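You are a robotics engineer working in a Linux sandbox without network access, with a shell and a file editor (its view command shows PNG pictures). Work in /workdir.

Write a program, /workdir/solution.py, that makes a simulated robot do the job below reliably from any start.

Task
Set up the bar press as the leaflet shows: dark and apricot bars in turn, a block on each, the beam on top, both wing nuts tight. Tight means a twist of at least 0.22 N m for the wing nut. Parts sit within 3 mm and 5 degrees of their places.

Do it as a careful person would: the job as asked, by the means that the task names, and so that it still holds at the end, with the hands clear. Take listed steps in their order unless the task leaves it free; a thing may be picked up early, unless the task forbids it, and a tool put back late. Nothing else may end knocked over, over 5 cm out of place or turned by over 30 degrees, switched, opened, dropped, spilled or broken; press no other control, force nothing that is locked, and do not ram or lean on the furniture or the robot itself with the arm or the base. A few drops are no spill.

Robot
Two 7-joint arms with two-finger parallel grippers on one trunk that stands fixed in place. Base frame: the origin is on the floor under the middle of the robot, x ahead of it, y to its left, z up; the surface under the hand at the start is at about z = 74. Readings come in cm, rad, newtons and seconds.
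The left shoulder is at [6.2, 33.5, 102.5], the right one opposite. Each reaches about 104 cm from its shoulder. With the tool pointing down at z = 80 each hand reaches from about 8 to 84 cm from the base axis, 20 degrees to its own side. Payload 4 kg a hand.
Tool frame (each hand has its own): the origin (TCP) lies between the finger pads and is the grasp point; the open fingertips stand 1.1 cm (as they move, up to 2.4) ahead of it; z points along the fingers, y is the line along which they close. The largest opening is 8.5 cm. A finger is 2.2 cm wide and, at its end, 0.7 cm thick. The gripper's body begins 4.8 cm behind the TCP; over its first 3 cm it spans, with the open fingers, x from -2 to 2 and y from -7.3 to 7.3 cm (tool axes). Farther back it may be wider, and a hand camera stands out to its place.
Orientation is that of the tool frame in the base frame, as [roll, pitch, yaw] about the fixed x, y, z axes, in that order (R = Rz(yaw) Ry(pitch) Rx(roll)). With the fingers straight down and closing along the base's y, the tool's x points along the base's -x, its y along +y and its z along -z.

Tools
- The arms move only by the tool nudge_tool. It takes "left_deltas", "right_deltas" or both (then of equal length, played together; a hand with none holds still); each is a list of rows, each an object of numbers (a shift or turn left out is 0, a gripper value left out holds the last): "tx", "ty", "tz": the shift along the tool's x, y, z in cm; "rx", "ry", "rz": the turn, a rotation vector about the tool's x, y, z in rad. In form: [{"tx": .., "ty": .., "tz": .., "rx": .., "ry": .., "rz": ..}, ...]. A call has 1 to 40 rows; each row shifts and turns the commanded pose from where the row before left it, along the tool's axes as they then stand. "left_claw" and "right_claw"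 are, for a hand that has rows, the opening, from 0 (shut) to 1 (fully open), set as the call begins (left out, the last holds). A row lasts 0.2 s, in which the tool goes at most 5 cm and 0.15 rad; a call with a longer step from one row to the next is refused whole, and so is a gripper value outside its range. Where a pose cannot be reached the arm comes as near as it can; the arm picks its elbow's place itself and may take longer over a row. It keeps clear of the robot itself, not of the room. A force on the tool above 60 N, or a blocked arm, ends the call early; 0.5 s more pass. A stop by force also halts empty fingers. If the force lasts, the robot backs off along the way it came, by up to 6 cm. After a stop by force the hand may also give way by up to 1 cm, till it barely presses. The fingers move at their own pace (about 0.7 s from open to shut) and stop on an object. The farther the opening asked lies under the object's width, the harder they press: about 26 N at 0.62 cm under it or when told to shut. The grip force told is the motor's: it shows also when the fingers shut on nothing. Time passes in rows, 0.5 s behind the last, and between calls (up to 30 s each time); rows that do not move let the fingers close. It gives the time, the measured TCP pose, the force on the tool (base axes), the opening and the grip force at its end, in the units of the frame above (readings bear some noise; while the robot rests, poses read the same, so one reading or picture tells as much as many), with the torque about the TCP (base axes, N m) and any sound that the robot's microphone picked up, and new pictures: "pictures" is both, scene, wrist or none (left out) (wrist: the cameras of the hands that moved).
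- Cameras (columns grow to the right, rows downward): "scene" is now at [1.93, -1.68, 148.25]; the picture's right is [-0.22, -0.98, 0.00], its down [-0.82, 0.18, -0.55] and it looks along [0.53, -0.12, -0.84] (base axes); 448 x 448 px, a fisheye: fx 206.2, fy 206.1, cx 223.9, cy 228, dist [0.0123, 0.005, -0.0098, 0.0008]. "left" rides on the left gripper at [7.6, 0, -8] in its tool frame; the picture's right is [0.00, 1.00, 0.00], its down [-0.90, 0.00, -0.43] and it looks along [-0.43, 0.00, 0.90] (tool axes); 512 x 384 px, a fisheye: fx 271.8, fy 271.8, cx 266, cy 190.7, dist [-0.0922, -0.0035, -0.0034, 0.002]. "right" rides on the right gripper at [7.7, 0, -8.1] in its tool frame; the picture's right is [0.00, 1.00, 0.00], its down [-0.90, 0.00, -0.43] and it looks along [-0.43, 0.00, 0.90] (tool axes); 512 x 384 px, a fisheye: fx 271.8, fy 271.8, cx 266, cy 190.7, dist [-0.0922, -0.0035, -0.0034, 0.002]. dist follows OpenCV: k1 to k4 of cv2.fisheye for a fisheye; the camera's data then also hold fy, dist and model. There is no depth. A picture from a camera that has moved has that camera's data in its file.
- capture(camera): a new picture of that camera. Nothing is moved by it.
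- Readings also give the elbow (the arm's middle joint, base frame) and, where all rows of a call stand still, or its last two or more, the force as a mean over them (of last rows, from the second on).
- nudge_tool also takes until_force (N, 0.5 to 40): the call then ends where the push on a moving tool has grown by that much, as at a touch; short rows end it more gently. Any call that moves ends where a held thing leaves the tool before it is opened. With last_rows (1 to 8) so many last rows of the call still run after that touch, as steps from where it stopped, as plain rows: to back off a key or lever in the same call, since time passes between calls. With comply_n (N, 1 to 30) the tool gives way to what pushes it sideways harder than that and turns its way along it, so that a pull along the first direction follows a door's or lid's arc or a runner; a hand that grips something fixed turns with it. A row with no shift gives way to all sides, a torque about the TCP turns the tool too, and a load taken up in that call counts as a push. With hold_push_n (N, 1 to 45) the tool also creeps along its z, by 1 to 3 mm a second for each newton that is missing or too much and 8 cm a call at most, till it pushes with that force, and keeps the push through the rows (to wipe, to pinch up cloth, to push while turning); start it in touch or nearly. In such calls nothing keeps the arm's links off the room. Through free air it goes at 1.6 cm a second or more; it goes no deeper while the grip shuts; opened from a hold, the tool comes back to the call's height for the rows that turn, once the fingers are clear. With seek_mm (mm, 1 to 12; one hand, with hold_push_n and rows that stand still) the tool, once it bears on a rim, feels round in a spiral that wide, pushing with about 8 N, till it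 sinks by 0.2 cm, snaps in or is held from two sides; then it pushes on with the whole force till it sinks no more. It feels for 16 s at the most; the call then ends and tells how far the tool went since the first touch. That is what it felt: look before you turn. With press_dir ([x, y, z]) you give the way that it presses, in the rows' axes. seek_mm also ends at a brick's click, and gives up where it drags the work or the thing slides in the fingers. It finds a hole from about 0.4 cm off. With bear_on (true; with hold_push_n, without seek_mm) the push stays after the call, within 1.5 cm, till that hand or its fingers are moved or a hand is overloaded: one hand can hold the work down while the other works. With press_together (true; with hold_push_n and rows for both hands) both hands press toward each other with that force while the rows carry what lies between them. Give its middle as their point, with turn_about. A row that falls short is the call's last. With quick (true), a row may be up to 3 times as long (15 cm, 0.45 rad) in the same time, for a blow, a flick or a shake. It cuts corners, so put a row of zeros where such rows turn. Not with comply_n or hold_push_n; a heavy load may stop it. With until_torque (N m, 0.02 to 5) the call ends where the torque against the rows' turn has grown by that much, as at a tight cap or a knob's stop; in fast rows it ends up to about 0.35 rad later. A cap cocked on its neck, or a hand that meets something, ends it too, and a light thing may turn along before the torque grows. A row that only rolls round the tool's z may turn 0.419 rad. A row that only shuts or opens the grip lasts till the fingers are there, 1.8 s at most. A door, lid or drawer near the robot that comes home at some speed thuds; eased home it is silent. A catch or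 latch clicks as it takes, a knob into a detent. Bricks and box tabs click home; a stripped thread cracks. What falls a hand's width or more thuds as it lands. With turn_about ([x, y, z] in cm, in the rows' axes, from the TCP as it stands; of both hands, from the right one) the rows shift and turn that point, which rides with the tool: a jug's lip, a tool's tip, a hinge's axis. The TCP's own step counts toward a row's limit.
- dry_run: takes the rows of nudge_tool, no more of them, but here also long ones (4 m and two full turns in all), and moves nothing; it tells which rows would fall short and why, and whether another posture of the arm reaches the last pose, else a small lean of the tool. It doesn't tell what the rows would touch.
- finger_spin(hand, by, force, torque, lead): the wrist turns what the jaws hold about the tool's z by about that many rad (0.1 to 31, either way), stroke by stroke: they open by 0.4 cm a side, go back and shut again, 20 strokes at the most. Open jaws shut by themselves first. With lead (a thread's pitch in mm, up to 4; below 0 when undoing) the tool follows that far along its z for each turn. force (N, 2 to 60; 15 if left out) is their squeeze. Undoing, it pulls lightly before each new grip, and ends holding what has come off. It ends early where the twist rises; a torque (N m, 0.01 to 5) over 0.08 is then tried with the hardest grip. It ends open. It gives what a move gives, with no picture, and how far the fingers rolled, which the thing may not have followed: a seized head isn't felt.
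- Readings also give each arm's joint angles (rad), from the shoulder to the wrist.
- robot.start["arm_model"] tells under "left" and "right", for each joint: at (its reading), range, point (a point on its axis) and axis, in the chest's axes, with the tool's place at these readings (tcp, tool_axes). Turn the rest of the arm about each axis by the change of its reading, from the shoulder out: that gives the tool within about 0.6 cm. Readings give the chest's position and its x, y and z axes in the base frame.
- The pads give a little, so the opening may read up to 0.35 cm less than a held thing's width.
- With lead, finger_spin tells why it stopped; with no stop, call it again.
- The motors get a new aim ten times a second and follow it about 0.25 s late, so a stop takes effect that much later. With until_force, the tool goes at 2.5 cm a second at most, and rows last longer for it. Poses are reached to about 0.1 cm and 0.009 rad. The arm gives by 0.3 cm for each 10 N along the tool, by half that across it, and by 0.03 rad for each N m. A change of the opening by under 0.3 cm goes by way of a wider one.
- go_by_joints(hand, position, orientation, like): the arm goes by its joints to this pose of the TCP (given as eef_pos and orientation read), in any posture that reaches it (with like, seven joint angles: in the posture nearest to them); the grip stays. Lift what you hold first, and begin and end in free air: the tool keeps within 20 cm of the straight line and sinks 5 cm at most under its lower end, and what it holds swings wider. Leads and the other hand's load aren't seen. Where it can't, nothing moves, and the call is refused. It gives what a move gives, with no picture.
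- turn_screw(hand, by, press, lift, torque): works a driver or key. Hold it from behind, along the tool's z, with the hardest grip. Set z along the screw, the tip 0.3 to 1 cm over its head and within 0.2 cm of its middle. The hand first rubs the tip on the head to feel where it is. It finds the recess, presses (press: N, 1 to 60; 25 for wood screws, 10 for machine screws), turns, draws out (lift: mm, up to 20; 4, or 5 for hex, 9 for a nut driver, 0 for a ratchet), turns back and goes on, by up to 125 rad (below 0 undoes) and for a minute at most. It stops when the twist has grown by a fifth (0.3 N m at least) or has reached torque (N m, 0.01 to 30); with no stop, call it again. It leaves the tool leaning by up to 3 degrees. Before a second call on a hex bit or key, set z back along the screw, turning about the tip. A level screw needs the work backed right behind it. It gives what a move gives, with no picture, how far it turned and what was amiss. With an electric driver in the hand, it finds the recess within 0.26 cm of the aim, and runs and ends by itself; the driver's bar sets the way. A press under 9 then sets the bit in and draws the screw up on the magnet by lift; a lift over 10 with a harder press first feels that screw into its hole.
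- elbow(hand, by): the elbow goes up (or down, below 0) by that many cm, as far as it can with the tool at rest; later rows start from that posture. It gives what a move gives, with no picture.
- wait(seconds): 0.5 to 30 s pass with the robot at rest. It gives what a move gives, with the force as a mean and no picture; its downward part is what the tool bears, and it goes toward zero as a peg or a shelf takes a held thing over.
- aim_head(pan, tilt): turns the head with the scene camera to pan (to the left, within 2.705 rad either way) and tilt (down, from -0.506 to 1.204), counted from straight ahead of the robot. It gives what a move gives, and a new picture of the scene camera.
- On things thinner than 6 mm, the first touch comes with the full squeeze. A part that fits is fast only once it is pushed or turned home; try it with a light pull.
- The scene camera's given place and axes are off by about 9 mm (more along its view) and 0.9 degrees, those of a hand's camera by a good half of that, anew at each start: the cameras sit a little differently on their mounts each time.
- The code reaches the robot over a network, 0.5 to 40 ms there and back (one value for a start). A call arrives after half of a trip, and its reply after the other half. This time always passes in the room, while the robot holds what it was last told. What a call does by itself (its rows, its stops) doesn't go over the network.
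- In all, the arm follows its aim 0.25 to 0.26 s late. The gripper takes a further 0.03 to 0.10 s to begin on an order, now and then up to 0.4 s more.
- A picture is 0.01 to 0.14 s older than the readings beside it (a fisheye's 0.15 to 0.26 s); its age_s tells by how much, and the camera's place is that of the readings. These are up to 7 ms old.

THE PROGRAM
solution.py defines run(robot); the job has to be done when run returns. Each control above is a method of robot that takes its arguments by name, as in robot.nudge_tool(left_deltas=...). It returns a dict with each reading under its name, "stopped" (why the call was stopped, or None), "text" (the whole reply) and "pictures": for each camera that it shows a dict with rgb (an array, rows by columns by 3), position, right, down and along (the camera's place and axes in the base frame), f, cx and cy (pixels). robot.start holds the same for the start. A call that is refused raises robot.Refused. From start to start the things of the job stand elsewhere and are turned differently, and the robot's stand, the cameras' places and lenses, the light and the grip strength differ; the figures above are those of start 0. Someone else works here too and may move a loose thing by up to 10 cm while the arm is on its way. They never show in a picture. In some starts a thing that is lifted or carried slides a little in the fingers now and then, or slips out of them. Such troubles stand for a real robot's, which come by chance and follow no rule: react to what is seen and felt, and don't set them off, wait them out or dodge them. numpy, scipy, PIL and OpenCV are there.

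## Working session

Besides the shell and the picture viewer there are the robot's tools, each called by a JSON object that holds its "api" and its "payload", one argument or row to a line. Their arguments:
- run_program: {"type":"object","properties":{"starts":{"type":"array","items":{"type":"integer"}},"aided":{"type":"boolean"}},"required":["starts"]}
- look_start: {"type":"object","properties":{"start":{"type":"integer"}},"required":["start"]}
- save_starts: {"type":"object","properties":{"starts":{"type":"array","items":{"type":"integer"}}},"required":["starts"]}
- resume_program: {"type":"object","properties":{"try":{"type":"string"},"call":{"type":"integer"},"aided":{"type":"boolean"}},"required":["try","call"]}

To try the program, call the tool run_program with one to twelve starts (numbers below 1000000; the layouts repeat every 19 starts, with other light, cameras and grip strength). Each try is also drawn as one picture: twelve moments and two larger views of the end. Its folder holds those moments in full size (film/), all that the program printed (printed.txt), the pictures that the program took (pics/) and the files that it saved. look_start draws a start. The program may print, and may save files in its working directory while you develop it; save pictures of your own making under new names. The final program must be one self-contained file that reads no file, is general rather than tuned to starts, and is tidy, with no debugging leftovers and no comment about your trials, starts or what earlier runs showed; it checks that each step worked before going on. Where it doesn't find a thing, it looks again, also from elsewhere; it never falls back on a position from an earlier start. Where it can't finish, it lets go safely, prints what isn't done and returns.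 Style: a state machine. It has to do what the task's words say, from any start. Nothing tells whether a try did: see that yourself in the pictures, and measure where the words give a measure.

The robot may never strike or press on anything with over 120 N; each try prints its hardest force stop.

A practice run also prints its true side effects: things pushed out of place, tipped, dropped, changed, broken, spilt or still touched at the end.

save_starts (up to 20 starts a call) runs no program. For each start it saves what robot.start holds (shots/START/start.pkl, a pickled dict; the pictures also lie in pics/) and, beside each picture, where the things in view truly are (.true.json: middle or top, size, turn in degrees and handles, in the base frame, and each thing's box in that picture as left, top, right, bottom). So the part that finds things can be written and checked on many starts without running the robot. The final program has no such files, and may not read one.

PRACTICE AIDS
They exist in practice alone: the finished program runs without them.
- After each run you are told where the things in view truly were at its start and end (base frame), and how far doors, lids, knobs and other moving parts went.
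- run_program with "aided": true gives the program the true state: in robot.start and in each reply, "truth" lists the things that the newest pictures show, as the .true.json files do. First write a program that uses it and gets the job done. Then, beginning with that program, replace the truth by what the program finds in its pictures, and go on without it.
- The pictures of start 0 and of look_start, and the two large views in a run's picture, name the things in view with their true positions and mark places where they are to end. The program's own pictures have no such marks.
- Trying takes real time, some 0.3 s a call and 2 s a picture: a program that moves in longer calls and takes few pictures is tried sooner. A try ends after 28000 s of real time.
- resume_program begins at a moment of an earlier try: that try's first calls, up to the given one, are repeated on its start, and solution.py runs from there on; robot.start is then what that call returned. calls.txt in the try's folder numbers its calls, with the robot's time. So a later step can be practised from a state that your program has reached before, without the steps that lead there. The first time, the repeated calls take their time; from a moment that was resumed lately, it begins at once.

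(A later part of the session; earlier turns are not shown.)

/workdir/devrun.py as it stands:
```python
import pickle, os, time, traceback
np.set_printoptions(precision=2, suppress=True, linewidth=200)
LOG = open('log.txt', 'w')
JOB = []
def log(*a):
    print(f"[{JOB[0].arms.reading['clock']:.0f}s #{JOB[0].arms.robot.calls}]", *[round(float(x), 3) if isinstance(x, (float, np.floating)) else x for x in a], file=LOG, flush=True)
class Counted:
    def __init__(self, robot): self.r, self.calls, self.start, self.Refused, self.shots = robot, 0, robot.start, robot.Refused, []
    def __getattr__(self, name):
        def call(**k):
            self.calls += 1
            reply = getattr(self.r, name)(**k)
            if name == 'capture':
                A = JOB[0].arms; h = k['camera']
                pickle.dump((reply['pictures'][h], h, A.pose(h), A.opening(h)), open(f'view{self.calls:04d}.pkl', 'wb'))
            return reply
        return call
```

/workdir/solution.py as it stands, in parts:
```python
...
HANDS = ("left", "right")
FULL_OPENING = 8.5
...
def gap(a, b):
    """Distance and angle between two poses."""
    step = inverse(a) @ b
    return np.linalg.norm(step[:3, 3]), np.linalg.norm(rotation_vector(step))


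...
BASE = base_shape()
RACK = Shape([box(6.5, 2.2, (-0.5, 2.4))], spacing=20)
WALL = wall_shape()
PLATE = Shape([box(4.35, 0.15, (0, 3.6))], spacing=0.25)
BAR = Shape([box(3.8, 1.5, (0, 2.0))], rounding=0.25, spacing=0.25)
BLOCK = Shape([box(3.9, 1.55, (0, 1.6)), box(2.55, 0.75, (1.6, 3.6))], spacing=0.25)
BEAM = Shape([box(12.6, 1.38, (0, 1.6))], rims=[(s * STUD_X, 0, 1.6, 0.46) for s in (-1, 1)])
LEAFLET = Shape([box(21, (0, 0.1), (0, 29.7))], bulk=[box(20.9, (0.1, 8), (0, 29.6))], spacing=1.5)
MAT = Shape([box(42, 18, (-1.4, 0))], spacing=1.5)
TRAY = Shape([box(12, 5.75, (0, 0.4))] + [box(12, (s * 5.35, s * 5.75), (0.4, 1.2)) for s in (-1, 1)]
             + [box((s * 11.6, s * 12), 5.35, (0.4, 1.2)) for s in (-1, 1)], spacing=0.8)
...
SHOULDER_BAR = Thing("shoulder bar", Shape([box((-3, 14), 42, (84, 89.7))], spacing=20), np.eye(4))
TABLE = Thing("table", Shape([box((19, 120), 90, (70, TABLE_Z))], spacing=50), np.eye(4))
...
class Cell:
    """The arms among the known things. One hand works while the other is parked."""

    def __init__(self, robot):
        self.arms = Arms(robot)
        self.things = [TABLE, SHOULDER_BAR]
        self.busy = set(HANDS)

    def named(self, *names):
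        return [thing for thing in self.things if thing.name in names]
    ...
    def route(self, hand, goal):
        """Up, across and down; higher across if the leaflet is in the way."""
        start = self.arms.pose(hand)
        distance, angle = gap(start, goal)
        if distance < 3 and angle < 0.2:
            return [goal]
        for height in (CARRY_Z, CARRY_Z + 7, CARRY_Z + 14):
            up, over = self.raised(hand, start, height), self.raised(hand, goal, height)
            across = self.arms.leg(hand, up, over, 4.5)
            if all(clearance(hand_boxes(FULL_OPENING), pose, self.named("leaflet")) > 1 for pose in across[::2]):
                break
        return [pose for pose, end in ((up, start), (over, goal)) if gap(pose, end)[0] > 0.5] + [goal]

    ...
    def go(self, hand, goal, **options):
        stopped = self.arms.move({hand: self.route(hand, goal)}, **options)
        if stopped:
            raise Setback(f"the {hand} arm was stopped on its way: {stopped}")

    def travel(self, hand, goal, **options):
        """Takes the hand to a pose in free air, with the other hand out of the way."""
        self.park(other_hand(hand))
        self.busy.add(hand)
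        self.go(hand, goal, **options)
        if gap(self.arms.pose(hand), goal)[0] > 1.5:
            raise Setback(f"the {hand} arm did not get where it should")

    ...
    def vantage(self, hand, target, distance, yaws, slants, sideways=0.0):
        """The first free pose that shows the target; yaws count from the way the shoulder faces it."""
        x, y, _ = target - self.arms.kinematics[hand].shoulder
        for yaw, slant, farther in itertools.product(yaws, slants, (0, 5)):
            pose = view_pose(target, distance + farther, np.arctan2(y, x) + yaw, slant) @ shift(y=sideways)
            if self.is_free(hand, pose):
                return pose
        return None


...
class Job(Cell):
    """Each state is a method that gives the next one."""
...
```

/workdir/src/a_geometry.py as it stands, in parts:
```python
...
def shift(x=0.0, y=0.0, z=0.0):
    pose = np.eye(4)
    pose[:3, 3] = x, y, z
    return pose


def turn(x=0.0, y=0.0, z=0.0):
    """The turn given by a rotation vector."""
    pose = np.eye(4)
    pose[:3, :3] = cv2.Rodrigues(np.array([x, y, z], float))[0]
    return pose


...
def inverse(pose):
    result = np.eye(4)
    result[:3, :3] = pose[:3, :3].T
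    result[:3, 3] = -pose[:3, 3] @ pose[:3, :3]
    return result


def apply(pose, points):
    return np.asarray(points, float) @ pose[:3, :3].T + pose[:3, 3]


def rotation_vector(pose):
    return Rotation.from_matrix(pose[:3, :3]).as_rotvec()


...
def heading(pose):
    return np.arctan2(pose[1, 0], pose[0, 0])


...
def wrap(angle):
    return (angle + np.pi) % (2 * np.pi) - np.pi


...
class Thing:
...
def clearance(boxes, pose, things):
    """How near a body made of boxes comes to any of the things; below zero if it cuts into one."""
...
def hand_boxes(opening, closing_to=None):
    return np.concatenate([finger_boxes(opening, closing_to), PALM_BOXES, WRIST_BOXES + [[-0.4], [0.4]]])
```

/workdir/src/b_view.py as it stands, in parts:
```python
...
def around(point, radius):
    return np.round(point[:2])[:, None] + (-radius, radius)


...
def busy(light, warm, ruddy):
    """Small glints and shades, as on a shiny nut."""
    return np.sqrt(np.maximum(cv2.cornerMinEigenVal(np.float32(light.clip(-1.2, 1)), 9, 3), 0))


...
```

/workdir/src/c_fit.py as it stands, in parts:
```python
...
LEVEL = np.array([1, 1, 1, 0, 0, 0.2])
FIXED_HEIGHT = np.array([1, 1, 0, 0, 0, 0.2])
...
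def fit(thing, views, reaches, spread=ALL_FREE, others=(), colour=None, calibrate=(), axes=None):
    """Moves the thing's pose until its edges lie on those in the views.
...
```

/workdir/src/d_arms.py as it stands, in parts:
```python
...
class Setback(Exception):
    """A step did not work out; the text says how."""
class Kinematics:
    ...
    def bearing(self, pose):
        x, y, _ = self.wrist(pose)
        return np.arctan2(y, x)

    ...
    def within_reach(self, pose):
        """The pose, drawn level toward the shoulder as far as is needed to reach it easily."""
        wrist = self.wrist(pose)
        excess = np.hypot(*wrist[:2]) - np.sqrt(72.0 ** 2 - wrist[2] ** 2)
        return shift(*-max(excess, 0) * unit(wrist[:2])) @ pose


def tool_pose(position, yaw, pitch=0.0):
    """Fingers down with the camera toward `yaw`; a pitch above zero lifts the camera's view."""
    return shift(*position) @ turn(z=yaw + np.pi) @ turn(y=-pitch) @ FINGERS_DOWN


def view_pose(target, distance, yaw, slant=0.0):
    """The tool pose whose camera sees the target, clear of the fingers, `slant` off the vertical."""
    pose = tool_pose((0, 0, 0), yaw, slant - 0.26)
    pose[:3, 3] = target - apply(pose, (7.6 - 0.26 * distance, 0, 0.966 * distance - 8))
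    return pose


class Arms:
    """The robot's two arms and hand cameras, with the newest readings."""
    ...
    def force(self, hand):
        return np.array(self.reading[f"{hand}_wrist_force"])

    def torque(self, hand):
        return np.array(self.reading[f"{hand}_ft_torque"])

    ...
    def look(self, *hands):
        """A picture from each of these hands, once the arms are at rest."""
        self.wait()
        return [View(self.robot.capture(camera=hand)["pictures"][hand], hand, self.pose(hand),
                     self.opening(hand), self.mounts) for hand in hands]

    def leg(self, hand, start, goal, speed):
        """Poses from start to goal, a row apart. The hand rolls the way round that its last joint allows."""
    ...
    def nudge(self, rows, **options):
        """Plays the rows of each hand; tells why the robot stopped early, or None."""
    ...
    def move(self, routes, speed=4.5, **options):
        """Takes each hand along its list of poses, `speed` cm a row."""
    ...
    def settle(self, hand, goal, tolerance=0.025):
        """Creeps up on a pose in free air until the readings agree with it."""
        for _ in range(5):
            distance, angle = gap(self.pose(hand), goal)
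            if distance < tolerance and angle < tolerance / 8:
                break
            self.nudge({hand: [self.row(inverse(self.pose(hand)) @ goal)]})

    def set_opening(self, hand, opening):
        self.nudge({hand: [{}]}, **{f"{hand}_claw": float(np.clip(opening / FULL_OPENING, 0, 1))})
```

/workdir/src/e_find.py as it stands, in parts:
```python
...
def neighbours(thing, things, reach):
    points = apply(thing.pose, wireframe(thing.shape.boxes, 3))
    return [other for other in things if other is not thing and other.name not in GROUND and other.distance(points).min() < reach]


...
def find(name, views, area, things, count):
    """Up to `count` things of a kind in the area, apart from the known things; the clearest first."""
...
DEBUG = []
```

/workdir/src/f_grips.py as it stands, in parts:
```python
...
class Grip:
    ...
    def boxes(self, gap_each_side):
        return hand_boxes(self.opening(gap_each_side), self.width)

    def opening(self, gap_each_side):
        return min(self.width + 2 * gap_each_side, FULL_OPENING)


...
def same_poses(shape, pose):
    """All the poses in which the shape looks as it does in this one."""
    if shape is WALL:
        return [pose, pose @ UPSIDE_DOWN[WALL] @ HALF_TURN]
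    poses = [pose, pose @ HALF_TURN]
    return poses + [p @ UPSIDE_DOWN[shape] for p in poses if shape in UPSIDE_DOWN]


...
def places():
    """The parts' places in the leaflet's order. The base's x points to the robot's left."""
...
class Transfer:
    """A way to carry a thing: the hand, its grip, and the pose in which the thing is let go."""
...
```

```bash
cd /workdir && mkdir -p next && cat > next/g_cell.py <<'E'
# ---------------------------------------------------------------- moving about the table

PARKS = {"left": tool_pose((32, 48, 104), 0.5), "right": tool_pose((32, -48, 104), -0.5)}
FREE_AIR_Z = 87.5


class Cell:
    """The arms among the known things. One hand works while the other is parked."""

    def __init__(self, robot):
        self.arms = Arms(robot)
        self.things = [TABLE, SHOULDER_BAR]
        self.loads = {}
        self.busy = set(HANDS)

    def named(self, *names):
        return [thing for thing in self.things if thing.name in names]

    def is_free(self, hand, pose, margin=1.0):
        return (self.arms.kinematics[hand].spare(pose) > 0
                and clearance(hand_boxes(FULL_OPENING), pose, self.things) > margin)

    def raised(self, hand, pose, floor):
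        """The pose lifted until the hand and its load are above the floor."""
        corners = hand_boxes(self.arms.opening(hand)).reshape(-1, 3)
        corners = np.concatenate([corners, corners * (-1, -1, 1)])
        if hand in self.loads:
            corners = np.concatenate([corners, apply(self.loads[hand].pose, self.loads[hand].shape.corners)])
        lift = floor - apply(pose, corners)[:, 2].min()
        return self.arms.kinematics[hand].within_reach(shift(z=lift) @ pose) if lift > 0.7 else pose

    def route(self, hand, goal):
        """Up, across and down; higher across if the leaflet is in the way."""
        start = self.arms.pose(hand)
        for floor in FREE_AIR_Z + np.array([0, 7, 14]):
            up, over = self.raised(hand, start, floor), self.raised(hand, goal, floor)
            across = self.arms.leg(hand, up, over, 4.5)
            if all(clearance(hand_boxes(FULL_OPENING), pose, self.named("leaflet")) > 1 for pose in across[::2]):
                break
        return [pose for pose, end in ((up, start), (over, goal)) if pose is not end] + [goal]

    def park(self, hand):
        if hand in self.busy:
            self.go(hand, self.route(hand, PARKS[hand]))
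            self.busy.remove(hand)

    def go(self, hand, route, **options):
        stopped = self.arms.move({hand: route}, **options)
        if stopped:
            raise Setback(f"the {hand} arm was stopped on its way: {stopped}")

    def travel(self, hand, goal, opening=None):
        """Takes the hand to a pose in free air, with the other hand out of the way."""
        self.park(other_hand(hand))
        self.busy.add(hand)
        self.go(hand, self.route(hand, goal), **claw(hand, opening))
        if gap(self.arms.pose(hand), goal)[0] > 1.5:
            raise Setback(f"the {hand} arm did not get where it should")

    def look_from(self, hand, pose):
        self.travel(hand, pose, FULL_OPENING)
        return self.arms.look(hand)[0]

    def vantage(self, hand, target, distance, yaws, slants, sideways=0.0):
        """The first free pose that shows the target; yaws count from the way the shoulder faces it."""
        x, y, _ = target - self.arms.kinematics[hand].shoulder
        for yaw, slant, farther in itertools.product(yaws, slants, (0, 5)):
            pose = view_pose(target, distance + farther, np.arctan2(y, x) + yaw, slant) @ shift(y=sideways)
            if self.is_free(hand, pose):
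                return pose
        return None

    def strain(self, hand, pose):
        """How awkward a pose is for the arm; infinite if it is out of reach."""
        spare = self.arms.kinematics[hand].spare(pose)
        return 2 * np.arccos(min(1, -pose[2, 2])) + 2 * max(0, 0.4 - spare) if spare > 0 else np.inf

    def plan(self, thing, goals, choices, drop=0.0):
        """The easiest transfer of the thing to one of the goals in which the hand touches nothing else, or None."""
        options = []
        for hand, grip in itertools.product(HANDS, choices):
            tool = thing.pose @ grip.pose
            if tool[2, 2] < -0.4 and (cost := grip.cost + self.strain(hand, tool)) < np.inf:
                options += [Transfer(thing, hand, grip, goal, cost + self.strain(hand, shift(z=4) @ goal @ grip.pose))
                            for goal in goals if (goal @ grip.pose)[2, 2] < -0.4]
        others, crowded = [other for other in self.things if other is not thing], []
        for option in sorted(options, key=lambda option: option.cost):
            grip = option.grip
            if option.cost == np.inf or any(grip is known for known in crowded):
                continue
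            if clearance(grip.boxes(0.45), thing.pose @ grip.pose, self.things) < 0.12:
                crowded.append(grip)
                continue
            for height in np.arange(drop * 0.8, drop + 0.01, 0.1):
                goal = shift(z=height) @ option.goal
                if clearance(grip.boxes(0.25), goal @ grip.pose, others) > 0.15:
                    return replace(option, goal=goal)
        return None

    def feel(self, hand, travel, force, step=0.4):
        """Moves the hand by a vector, `step` cm a row, till it meets that force. Tells whether it did."""
        count = max(1, int(np.ceil(np.linalg.norm(travel) / step)))
        row = self.arms.row(shift(*np.array(travel) @ self.arms.pose(hand)[:3, :3] / count))
        return self.arms.nudge({hand: [row] * count}, until_force=force) is not None


def other_hand(hand):
    return HANDS[1 - HANDS.index(hand)]
E
cat > next/job_tail.py <<'E'

    # ------------------------------------------------------------ fetching a part

    def loose(self, name):
        return [thing for thing in self.named(name) if all(place.part is not thing for place in self.places)]

    def plan_fitting(self, part):
        goals = same_poses(part.shape, self.base.pose @ self.place.seat)
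        if part.shape is NUT:
            goals = [goals[0] @ turn(z=yaw) for yaw in np.arange(0, 2 * np.pi, np.pi / 6)]
        return self.plan(part, goals, FITTING_GRIPS[part.shape], self.place.drop)

    def choose(self):
        self.place = next((place for place in self.places if place.part is None), None)
        if self.place is None:
            return None
        parts = self.loose(self.place.name)
        plans = [plan for plan in map(self.plan_fitting, parts) if plan]
        self.transfer = min(plans, key=lambda plan: plan.cost, default=None)
        self.part = self.transfer.thing if plans else parts[0]
        return self.inspect

    def inspect(self):
        """Looks at the part from both sides, since it may have been moved, and plans how to take it."""
        target = self.part.middle
        hand = min(HANDS, key=lambda hand: np.linalg.norm(target - self.arms.kinematics[hand].shoulder))
        yaw = 0.0
        if self.transfer:
            hand, tool = self.transfer.hand, self.part.pose @ self.transfer.grip.pose
            yaw = wrap(heading(tool) - self.arms.kinematics[hand].bearing(tool))
        poses = [self.vantage(hand, target, 21, yaw * np.array([1, 0.5, 0]), (0.26, 0.55, 0.8), side) for side in (-8, 8)]
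        self.views = [self.look_from(hand, pose) for pose in poses if pose is not None]
        self.things.remove(self.part)
        DEBUG.clear()
        found = find(self.part.name, self.views, around(target, 6), self.things, 1)
        log("inspect", self.part.name, hand, [d[2:] for d in DEBUG[:2]])
        if not found:
            raise Setback(f"the {self.part.name} is not where it was")
        self.part, = found
        self.things.append(self.part)
        log("  moved by", self.part.middle - target, "tilt", np.degrees(np.arccos(self.part.pose[2, 2].clip(-1, 1))))
        self.transfer = self.plan_fitting(self.part)
        if not self.transfer:
            raise Setback("no plan")
        return self.pick

    def pick(self):
        hand, grip, part = self.transfer.hand, self.transfer.grip, self.part
        self.travel(hand, part.pose @ grip.pose @ shift(z=-3.5), grip.opening(0.45 if part.shape is PLATE else 0.7))
        view, = self.arms.look(hand)
        before = part.middle
        match = fit(part, self.views + [view], (4, 2, 2), LEVEL, neighbours(part, self.things, 12))
        log("  hover", hand, self.transfer.cost, grip.pose[:3, 3], match, part.middle - before, fit(part, [view], (2,), LEVEL * 1e-4), self.arms.opening(hand))
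        tool = part.pose @ grip.pose
        self.arms.settle(hand, tool @ shift(z=-2.2), 0.05)
        if self.feel(hand, 2.2 * tool[:3, 2], 6):
            log("  touched", self.arms.pose(hand)[:3, 3] - tool[:3, 3], self.arms.force(hand))
        log("  at grip", (inverse(tool) @ self.arms.pose(hand))[:3, 3], self.arms.force(hand))
        self.arms.set_opening(hand, 0)
        log("  closed", (inverse(tool) @ self.arms.pose(hand))[:3, 3], self.arms.force(hand), self.arms.opening(hand), self.arms.reading[f"{hand}_gripper_force"])
        if abs(self.arms.opening(hand) - grip.width + 0.1) > 0.3:
            raise Setback(f"the {part.name} is not between the fingers")
        slip = inverse(self.arms.pose(hand)) @ tool
        self.things.remove(part)
        self.loads[hand] = Thing(part.name, part.shape, shift(slip[0, 3], 0, slip[2, 3]) @ inverse(grip.pose))
        self.go(hand, [shift(z=3.5) @ self.arms.pose(hand)], speed=1.0)
        log("  lifted", self.arms.force(hand), self.arms.opening(hand))
        return self.align

    # ------------------------------------------------------------ fitting a part

    def held(self, hand):
        load = self.loads[hand]
        return Thing(load.name, load.shape, self.arms.pose(hand) @ load.pose)

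    def tool_at(self, height):
        """The tool's pose with its load that far above the seat."""
        load = self.loads[self.transfer.hand]
        seats = same_poses(load.shape, self.base.pose @ shift(z=height) @ self.place.seat)
        if load.shape is NUT:
            seats = [seats[0] @ turn(z=heading(inverse(seats[0]) @ self.transfer.goal))]
        return min(seats, key=lambda seat: gap(seat, self.transfer.goal)[1]) @ inverse(load.pose)

    def measure(self, hand):
        view, = self.arms.look(hand)
        held, before = self.held(hand), self.base.pose
        parts = [place.part for place in self.places if place.part]
        match = fit(self.base, [view], (6, 3, 2), FIXED_HEIGHT, parts + [held])
        step = inverse(before) @ self.base.pose
        log("  base", match, step[:3, 3], heading(step) * 10)
        for part in parts:
            part.pose = self.base.pose @ inverse(before) @ part.pose
        for place in self.places[:2]:
            if place.part:
                match = fit(place.part, [view], (4, 2, 2), FIXED_HEIGHT * 0.3, [p for p in parts if p is not place.part] + [held, self.base])
                step = inverse(self.base.pose @ place.seat) @ place.part.pose
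                log("  wall", match, step[:3, 3], heading(step) * 10)
        before = held.pose
        match = fit(held, [view], (6, 3, 2), np.array([0.05, 0.02, 0.02, 0, 0.01, 0.003]), axes=view.tool)
        log("  load", match, (inverse(view.tool) @ held.pose @ inverse(before) @ view.tool)[:3, 3], rotation_vector(inverse(view.tool) @ held.pose @ inverse(before) @ view.tool) * 10)

    def align(self):
        hand = self.transfer.hand
        self.travel(hand, self.tool_at(self.place.entry + 1.5))
        self.measure(hand)
        self.arms.settle(hand, self.tool_at(self.place.entry + 0.35))
        self.measure(hand)
        return self.insert

    def insert(self):
        hand, place = self.transfer.hand, self.place
        seat = self.tool_at(0)
        def state(tag):
            step = inverse(self.base.pose) @ self.arms.pose(hand) @ inverse(seat) @ self.base.pose
            log("  " + tag, (self.arms.pose(hand)[:3, 3] - seat[:3, 3]) @ self.base.pose[:3, :3], heading(step) * 10, self.arms.force(hand), self.arms.torque(hand), self.arms.reading["stopped"])
        self.arms.settle(hand, self.tool_at(place.entry + 0.3))
        state("settled")
        blocked = self.feel(hand, (0, 0, -0.7), 3, 0.1)
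        state("entered")
        if blocked:
            raise Setback("blocked")
        release = self.transfer.goal[2, 3] - (self.base.pose @ place.seat)[2, 3] if place.drop else -0.3
        self.feel(hand, (0, 0, seat[2, 3] + release - self.arms.pose(hand)[2, 3]), 5, 0.2)
        state("seated")
        return self.release

    def release(self):
        hand = self.transfer.hand
        self.arms.set_opening(hand, self.transfer.grip.opening(0.3))
        load = self.loads.pop(hand)
        self.place.part = Thing(load.name, load.shape, self.base.pose @ self.place.seat)
        self.things.append(self.place.part)
        self.go(hand, [shift(z=3) @ self.arms.pose(hand)], speed=1.5)
        return self.choose
E
cat >> devrun.py <<'E'
SHAPES = dict(BASE=BASE, WALL=WALL, PLATE=PLATE, BAR=BAR, BLOCK=BLOCK, BEAM=BEAM, NUT=NUT, MAT=MAT, TRAY=TRAY, LEAFLET=LEAFLET, RACK=RACK, TABLE=TABLE.shape, SB=SHOULDER_BAR.shape)
def dump(job):
    nm = {id(v): k for k, v in SHAPES.items()}
    idx = lambda t: next((i for i, x in enumerate(job.things) if x is t), None)
    pickle.dump(job.arms.mounts, open('mounts.pkl', 'wb'))
    pickle.dump(dict(things=[(t.name, nm[id(t.shape)], t.pose) for t in job.things], mounts=dict(job.arms.mounts), parts=[idx(p.part) for p in job.places],
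                     area=job.area, busy=job.busy, start={k: v for k, v in job.arms.reading.items() if k != 'pictures'}, calls=job.arms.robot.calls),
                open(f'state{job.arms.robot.calls:04d}.pkl', 'wb'))
def restore(robot, path):
    d = pickle.load(open(path, 'rb'))
    c = Counted(robot); c.start = {**d['start'], **robot.start}; c.calls = d['calls']
    job = Job(c); JOB.append(job)
    job.things = [Thing(n, SHAPES[s], p) for n, s, p in d['things']]
    job.arms.mounts.update(d['mounts']); job.area = d['area']; job.busy = d['busy']; job.base, = job.named('base')
    for p, i in zip(job.places, d['parts']): p.part = None if i is None else job.things[i]
    return job
def begin(robot):
    if robot.start['clock'] > 1:
        job = restore(robot, open('/workdir/resume.txt').read().strip()); return job, job.choose
    job = Job(Counted(robot)); JOB.append(job); return job, job.survey
E
cat > ex6.py <<'E'
def run(robot):
    job, state = begin(robot)
    try:
        while state:
            if state == job.choose:
                dump(job)
                if sum(p.part is not None for p in job.places) >= int(open('/workdir/upto.txt').read()): break
            state = state()
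    except Setback as e:
        log('SETBACK', e); print('SETBACK', e)
E
sleep 200; cat /tmp/bash_jobs.1000/f3aa18b941cb/stdout
```

```text
0 59 25 slots [-92, -92] [(m, 53, -26, 0), (b, 45, -4, 0), (n, 52, -16, 0), (n, 38, -1, 0)] [(wall, [63.5, 20.7, 78.1], 0, [-0.24, -0.37, -1.4], 0), (wall, [68.3, 20.6, 78.1], 0, [-0.0, -0.31, -1.4], 0), (plate, [43.0, 19.0, 77.6], 0, [-0.15, -0.06, -1.4], 0), (plate, [46.4, 18.8, 77.6], 0, [0.27, -0.07, -1.4], 0), (plate, [49.8, 18.7, 77.6], 0, [-3.13, 0.03, -1.4], 0), (plate, [53.2, 18.6, 77.6], 0, [-6.53, 0.13, -1.4], 0), (plate, [56.6, 18.5, 77.6], 0, [-9.93, 0.23, -1.4], 0)]
2 60 23 slots [-90, -89] [(m, 52, -11, 0), (b, 42, 13, 0), (n, 53, -25, 0), (n, 43, -16, 0)] [(wall, [61.4, 36.0, 78.1], 0, [4.8, -0.39, -1.4], 0), (wall, [66.2, 36.0, 78.1], 0, [0.0, -0.39, -1.4], 0), (plate, [41.0, 33.5, 77.6], 0, [0.09, -0.02, -1.4], 0), (plate, [44.4, 33.5, 77.6], 0, [-3.31, -0.02, -1.4], 0), (plate, [47.8, 33.5, 77.6], 0, [-6.71, -0.02, -1.4], 0), (plate, [51.2, 33.5, 77.6], 0, [-10.11, -0.02, -1.4], 0), (plate, [54.6, 33.5, 77.6], 0, [-13.51, -0.02, -1.4], 0)]
3 57 31 slots [-90, -90] [(m, 47, 6, 0), (b, 39, 6, 0), (n, 31, 0, 0), (n, 30, -14, 0)] []
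4 57 31 slots [90, -90] [(m, 52, -4, 0), (b, 44, -4, 0), (n, 51, -43, 0), (n, 38, -27, 0)] []
5 57 31 slots [-91, -91] [(m, 38, 1, 0), (b, 25, 6, 0), (n, 25, -14, 0), (n, 38, -32, 0)] [(dark bar, [58.6, -11.8, 75.0], 0, [0.1, -0.1, -0.11], 10)]
6 63 31 slots [-91, -91] [(m, 41, 3, 0), (b, 33, 5, 0), (n, 30, -27, 0), (n, 25, -15, 0)] []
7 65 31 slots [91, -89] [(m, 52, 12, 0), (b, 36, 20, 0), (n, 42, -3, 0), (n, 58, -32, 0)] []
8 68 23 slots [-90, 90] [(m, 38, -17, 0), (b, 20, 11, 0), (n, 54, -3, 0), (n, 36, -39, 0)] [(wall, [46.4, 31.0, 78.1], 0, [0.28, 0.11, -1.4], 0), (wall, [51.2, 31.0, 78.1], 0, [0.42, 0.12, -1.4], 0), (plate, [26.0, 28.5, 77.6], 0, [6.58, 0.34, -1.4], 0), (plate, [29.4, 28.5, 77.6], 0, [3.18, 0.34, -1.4], 0), (plate, [32.8, 28.5, 77.6], 0, [-0.22, 0.34, -1.4], 0), (plate, [36.2, 28.5, 77.6], 0, [-3.62, 0.34, -1.4], 0), (plate, [39.6, 28.5, 77.6], 0, [-7.02, 0.34, -1.4], 0)]
9 62 31 slots [-90, 90] [(m, 52, 1, 0), (b, 44, 1, 0), (n, 55, -26, 0), (n, 36, 0, 0)] []
10 63 31 slots [-89, -89] [(m, 42, 6, 0), (b, 30, 6, 0), (n, 29, -20, 0), (n, 38, -39, 97)] []
11 56 31 slots [-90, 90] [(m, 57, 1, 0), (b, 51, 4, 0), (n, 42, 0, 0), (n, 44, 6, 0)] []
12 53 31 slots [-90, -90] [(m, 42, 1, 0), (b, 33, 5, 0), (n, 27, -12, 0), (n, 58, -45, 93)] [(dark bar, [49.7, -42.9, 75.0], 0, [-0.16, 0.2, 0.66], 25)]
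13 56 31 slots [-90, 90] [(m, 52, 1, 0), (b, 44, 1, 0), (n, 39, -26, 0), (n, 36, 3, 0)] []
14 57 29 slots [-90, -90] [(m, 47, -9, 0), (b, 36, -7, 0), (n, 33, -36, 0), (n, 30, -43, 0)] [(plate, [36.0, 13.5, 77.6], 0, [3.4, 0.03, 0.0], 0), (dark bar, [63.0, -4.9, 76.4], 0, [0.14, -0.09, -0.12], 16), (block, [42.5, -57.0, 75.4], 111, [0.05, -0.18, -0.38], 112)]
15 68 23 slots [] [(m, 42, -26, 0), (b, 34, -4, 0), (n, 29, -5, 0), (n, 34, -28, 0)] [(none, wall), (none, wall), (plate, [31.0, 18.5, 77.6], 0, [-0.27, 0.4, -1.4], 0), (plate, [34.4, 18.5, 77.6], 0, [-0.1, 0.49, -1.4], 0), (plate, [37.8, 18.5, 77.6], 0, [0.05, -2.92, 0.0], 0), (plate, [41.2, 18.5, 77.6], 0, [-3.35, -2.92, 0.0], 0), (plate, [44.6, 18.5, 77.6], 0, [-6.75, -2.92, 0.0], 0), (dark bar, [56.9, -1.7, 76.4], 0, [0.14, -0.02, -0.26], 8), (block, [42.9, -23.6, 77.2], 0, [0.06, 0.01, -2.0], 180)]
16 62 31 slots [-90, -90] [(m, 42, 6, 0), (b, 34, 7, 0), (n, 25, -1, 0), (n, 39, -31, 0)] []
17 65 31 slots [-90, -90] [(m, 42, 2, 0), (b, 29, 1, 0), (n, 39, -25, 0), (n, 27, -27, 0)] []
18 65 31 slots [90, -90] [(m, 52, -4, 0), (b, 44, -4, 0), (n, 53, -28, 0), (n, 37, 12, 0)] []
10 54 27 slots [-89, -89] [(m, 42, 6, 0), (b, 30, 6, 0), (n, 29, -20, 0), (n, 38, -39, 97)] [(plate, [30.6, 27.7, 77.6], 0, [6.79, 0.1, 0.0], 0), (plate, [34.0, 27.7, 77.6], 0, [3.39, 0.1, 0.0], 0), (dark bar, [61.3, 10.8, 76.1], 18, [0.18, 0.14, -0.31], 19)]
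```

```bash
cd /workdir && ls && wc -l src/*.py next/*.py *.py && cat src/a_geometry.py
```

```text
build.sh
dev.py
devrun.py
ex1.py
ex2.py
ex3.py
ex4.py
ex5.py
ex6.py
lib0.py
m1.py
m2.py
m3.py
m4.py
m5.py
m6.py
meas.py
next
pics
runs
shots
solution.py
src
start0
t1.py
t2.py
t3.py
tools.py
v
   255 src/a_geometry.py
   146 src/b_view.py
    89 src/c_fit.py
   170 src/d_arms.py
   114 src/e_find.py
    74 src/f_grips.py
   104 src/g_cell.py
    58 src/h_job.py
   108 next/g_cell.py
   134 next/job_tail.py
    49 dev.py
    37 devrun.py
    11 ex1.py
    37 ex2.py
    26 ex3.py
    28 ex4.py
    29 ex5.py
    10 ex6.py
    72 lib0.py
    24 m1.py
    11 m2.py
    14 m3.py
    10 m4.py
    49 m5.py
    19 m6.py
    48 meas.py
   917 solution.py
    37 t1.py
    18 t2.py
    19 t3.py
    15 tools.py
  2732 total
"""Set up the bar press: side walls, cross plates, bars, blocks, beam and wing nuts.

Lengths are in cm, angles in rad, forces in N. A pose is a 4 x 4 matrix in the robot's base frame.
"""
import itertools
from dataclasses import dataclass, replace

import cv2
import numpy as np
from scipy import ndimage
from scipy.spatial.transform import Rotation

HANDS = ("left", "right")
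FULL_OPENING = 8.5
TABLE_Z = 74.0
MAT_Z = 75.4
WORK_AREA = ((15.0, 92.0), (-70.0, 62.0))

# The press, measured from the middle of the base's top face; x runs along the grooves.
BASE_HEIGHT = 2.35
GROOVE_Y = 4.5
GROOVE_DEPTH = 0.8
SLOT_PITCH = 3.55
MOULD_TOP = 3.6
STUD_X = 10.8
SHOULDER_TOP = 5.6
STUD_TOP = 8.2


# ---------------------------------------------------------------- poses

def shift(x=0.0, y=0.0, z=0.0):
    pose = np.eye(4)
    pose[:3, 3] = x, y, z
    return pose


def turn(x=0.0, y=0.0, z=0.0):
    """The turn given by a rotation vector."""
    pose = np.eye(4)
    pose[:3, :3] = cv2.Rodrigues(np.array([x, y, z], float))[0]
    return pose


def small_step(vector):
    return shift(*vector[:3]) @ turn(*vector[3:])


def inverse(pose):
    result = np.eye(4)
    result[:3, :3] = pose[:3, :3].T
    result[:3, 3] = -pose[:3, 3] @ pose[:3, :3]
    return result


def apply(pose, points):
    return np.asarray(points, float) @ pose[:3, :3].T + pose[:3, 3]


def rotation_vector(pose):
    return Rotation.from_matrix(pose[:3, :3]).as_rotvec()


def gap(a, b):
    """Distance and angle between two poses."""
    step = inverse(a) @ b
    return np.linalg.norm(step[:3, 3]), np.linalg.norm(rotation_vector(step))


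def heading(pose):
    return np.arctan2(pose[1, 0], pose[0, 0])


def unit(vectors):
    return vectors / (np.linalg.norm(vectors, axis=-1, keepdims=True) + 1e-12)


def wrap(angle):
    return (angle + np.pi) % (2 * np.pi) - np.pi


HALF_TURN = turn(z=np.pi)
FINGERS_DOWN = turn(y=np.pi)


# ---------------------------------------------------------------- shapes

def box(x, y, z):
    """A box from three (low, high) spans; a single number is a half width about zero."""
    return np.array([(-s, s) if np.isscalar(s) else sorted(s) for s in (x, y, z)], float).T


def ray_hits(boxes, origin, rays, reach=np.inf):
    """Which rays from the origin meet one of the boxes within `reach` ray lengths."""
    scale = 1 / np.where(np.abs(rays) < 1e-9, 1e-9, rays)
    hit = np.zeros(rays.shape[:-1], bool)
    for low, high in boxes:
        a, b = (low - origin) * scale, (high - origin) * scale
        enter, leave = np.minimum(a, b).max(-1), np.maximum(a, b).min(-1)
        hit |= (enter < leave) & (leave > 0) & (enter < reach)
    return hit


def box_distance(boxes, points):
    """Distance of each point from the nearest box, below zero inside one."""
    out = np.maximum(boxes[:, None, 0] - points, points - boxes[:, None, 1])
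    return (np.linalg.norm(np.maximum(out, 0), axis=-1) + np.minimum(out.max(-1), 0)).min(0)


def wireframe(boxes, spacing):
    """Points along the edges of the boxes."""
    points = []
    for low, high in boxes:
        for k in range(3):
            ticks = [np.linspace(low[i], high[i], 2 + (i == k) * int((high[i] - low[i]) / spacing)) for i in range(3)]
            points.append(np.stack(np.meshgrid(*ticks), -1).reshape(-1, 3))
    return np.concatenate(points)


class Shape:
    """A rigid thing made of boxes, with sample points along its outer edges.

    `lines` are lists of points, joined by further edges. `bulk` are boxes that hide things
    and are in the way, but have no edges of their own. `rounding` is the radius of the edges.
    """

    def __init__(self, boxes, lines=(), bulk=(), rounding=0.0, spacing=0.4):
        self.rounding = rounding
        self.boxes = np.array(list(boxes) + list(bulk))
        self.low, self.high = self.boxes[:, 0].min(0), self.boxes[:, 1].max(0)
        self.middle = (self.low + self.high) / 2
        self.corners, self.wire = np.unique(wireframe(self.boxes, 1e3), axis=0), wireframe(self.boxes, spacing)
        samples = [s for b in boxes for s in self._box_edges(b, spacing)]
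        for a, b in (pair for line in lines for pair in zip(np.array(line), np.array(line)[1:])):
            count = max(1, round(np.linalg.norm(b - a) / spacing))
            samples += [(a + (b - a) * (k + 0.5) / count, unit(b - a), np.zeros((2, 3))) for k in range(count)]
        self.points, self.tangents, self.faces = (np.array(column, float) for column in zip(*samples))

    def _box_edges(self, bounds, spacing):
        """Yields point, tangent and the two vectors that lead across the faces beside the edge."""
        size, axes = bounds[1] - bounds[0], np.eye(3)
        for k, (i, j) in enumerate([(1, 2), (0, 2), (0, 1)]):
            count = max(2, int(size[k] / spacing))
            margin = min(0.15 + self.rounding, 0.35 * size[k])
            for side_i, side_j in itertools.product((0, 1), repeat=2):
                out_i, out_j = axes[i] * (2 * side_i - 1), axes[j] * (2 * side_j - 1)
                corner = axes[i] * bounds[side_i, i] + axes[j] * bounds[side_j, j]
                for along in np.linspace(bounds[0, k] + margin, bounds[1, k] - margin, count):
                    point = corner + axes[k] * along
                    beside = point + 0.02 * np.array([out_i - out_j, out_j - out_i, out_i + out_j])
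                    if box_distance(self.boxes, beside).min() > 0:
                        yield point, axes[k], np.array([-out_i * size[i], -out_j * size[j]])


def circle(x, z, radius):
    return [(x + radius * np.cos(a), radius * np.sin(a), z) for a in np.linspace(0, 2 * np.pi, 25)]


def base_shape():
    top, sides = (-GROOVE_DEPTH, 0), (-1, 1)
    boxes = [box(12.8, 6.6, (-BASE_HEIGHT, -GROOVE_DEPTH)), box(8.86, GROOVE_Y - 0.56, top)]
    boxes += [box(8.86, (s * (GROOVE_Y + 0.56), s * 6.6), top) for s in sides]
    boxes += [box((s * 8.86, s * 12.8), 6.6, top) for s in sides]
    posts = [box((s * STUD_X - r, s * STUD_X + r), r, (0, height))
             for s in sides for r, height in ((0.8, SHOULDER_TOP), (0.4, STUD_TOP))]
    return Shape(boxes, bulk=posts, spacing=0.6)


def wall_shape():
    """The slots are on the side of -y."""
    cuts = [-8.8] + [k * SLOT_PITCH + s * 0.205 for k in range(-2, 3) for s in (-1, 1)] + [8.8]
    ribs = [box(span, (-0.5, -0.08), (0, 4.4)) for span in zip(cuts[::2], cuts[1::2])]
    return Shape([box(8.8, (-0.08, 0.5), (0, 4.4))] + ribs)


def nut_shape():
    """The wings stand out along x."""
    wing = [(0.95, 0.15), (2.0, 1.05), (2.12, 1.85), (1.85, 2.25), (1.4, 2.3), (1.05, 1.9), (0.85, 1.1)]
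    lines = [[(s * x, y, z) for x, z in wing] for s in (-1, 1) for y in (-0.18, 0.18)]
    lines += [circle(0, z, radius) for z in (0, 1.05) for radius in (0.44, 0.86)]
    bulk = [box(x, y, (0, 1.05)) for x, y in ((0.82, 0.3), (0.62, 0.62), (0.3, 0.82))]
    bulk += [box((s * 1.1, s * 2.0), 0.18, (1.05, 2.15)) for s in (-1, 1)]
    return Shape([], lines, bulk, spacing=0.15)


BASE = base_shape()
NUT = nut_shape()
RACK = Shape([box(6.5, 2.2, (-0.5, 2.4))], spacing=20)
WALL = wall_shape()
PLATE = Shape([box(4.35, 0.15, (0, 3.6))], spacing=0.25)
BAR = Shape([box(3.8, 1.5, (0, 2.0))], rounding=0.25, spacing=0.25)
BLOCK = Shape([box(3.9, 1.55, (0, 1.6)), box(2.55, 0.75, (1.6, 3.6))], spacing=0.25)
BEAM = Shape([box(12.6, 1.38, (0, 1.6))], [circle(s * STUD_X, 1.6, 0.46) for s in (-1, 1)])
LEAFLET = Shape([box(21, (0, 0.1), (0, 29.7))], bulk=[box(20.9, (0.1, 8), (0, 29.6))], spacing=1.5)
MAT = Shape([box(42, 18, (-1.4, 0))], spacing=1.5)
TRAY = Shape([box(12, 5.75, (0, 0.4))] + [box(12, (s * 5.35, s * 5.75), (0.4, 1.2)) for s in (-1, 1)]
             + [box((s * 11.6, s * 12), 5.35, (0.4, 1.2)) for s in (-1, 1)], spacing=0.8)


def fingertip_reach(opening):
    """How far the fingertips stand ahead of the TCP: they swing on links."""
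    return np.sqrt(5.67 ** 2 - (opening / 2 - 0.55) ** 2) - 3.2


def finger_boxes(opening, closing_to=None):
    """The fingers at this opening, with their tips as far ahead as they will be once they close."""
    tip, inner = fingertip_reach(closing_to or opening), opening / 2
    steps = [(1.1, 0.75, 0, 1.8), (1.1, 1.3, 1.8, 3.8), (1.9, 1.5, 3.8, 7.0), (1.4, 3.1, 4.2, 5.6),
             (1.4, 3.1 + 0.3 * (4.25 - inner), 5.6, 7.0)]
    return np.array([box(width, (s * inner, s * (inner + thick)), (tip - far, tip - near))
                     for width, thick, near, far in steps for s in (-1, 1)])


PALM_BOXES = np.array([box(2.0, 7.3, (-10, -4.8)), box(4.0, 4.4, (-16, -7.8))])
WRIST_BOXES = np.array([box((4, 10.3), 2.5, (-13, -6.5)), box(4.8, 4.8, (-36, -14))])


@dataclass(eq=False)
class Thing:
    name: str
    shape: Shape
    pose: np.ndarray

    @property
    def middle(self):
        return apply(self.pose, self.shape.middle)

    def distance(self, points, plumb=False):
        """How far each point is from the thing; with `plumb`, at the height of the thing's middle."""
        if plumb:
            points = points * (1, 1, 0) + (0, 0, self.middle[2])
        return box_distance(self.shape.boxes, apply(inverse(self.pose), points))




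SHOULDER_BAR = Thing("shoulder bar", Shape([box((-3, 14), 42, (84, 89.7))], spacing=20), np.eye(4))
TABLE = Thing("table", Shape([box((19, 120), 90, (70, TABLE_Z))], spacing=50), np.eye(4))


def clearance(boxes, pose, things):
    """How near a body made of boxes comes to any of the things; below zero if it cuts into one."""
    wire, nearest = apply(pose, wireframe(boxes, 0.5)), 3.0
    low, high = wire.min(0) - nearest, wire.max(0) + nearest
    for thing in things:
        corners = apply(thing.pose, thing.shape.corners)
        if (corners.min(0) < high).all() and (corners.max(0) > low).all():
            below = wire[wire[:, 2] < corners[:, 2].max() + nearest]
            edges = apply(inverse(pose) @ thing.pose, thing.shape.wire)
            nearest = min(nearest, thing.distance(below).min(initial=nearest), box_distance(boxes, edges).min())
    return nearest


def hand_boxes(opening, closing_to=None):
    return np.concatenate([finger_boxes(opening, closing_to), PALM_BOXES, WRIST_BOXES + [[-0.4], [0.4]]])
```

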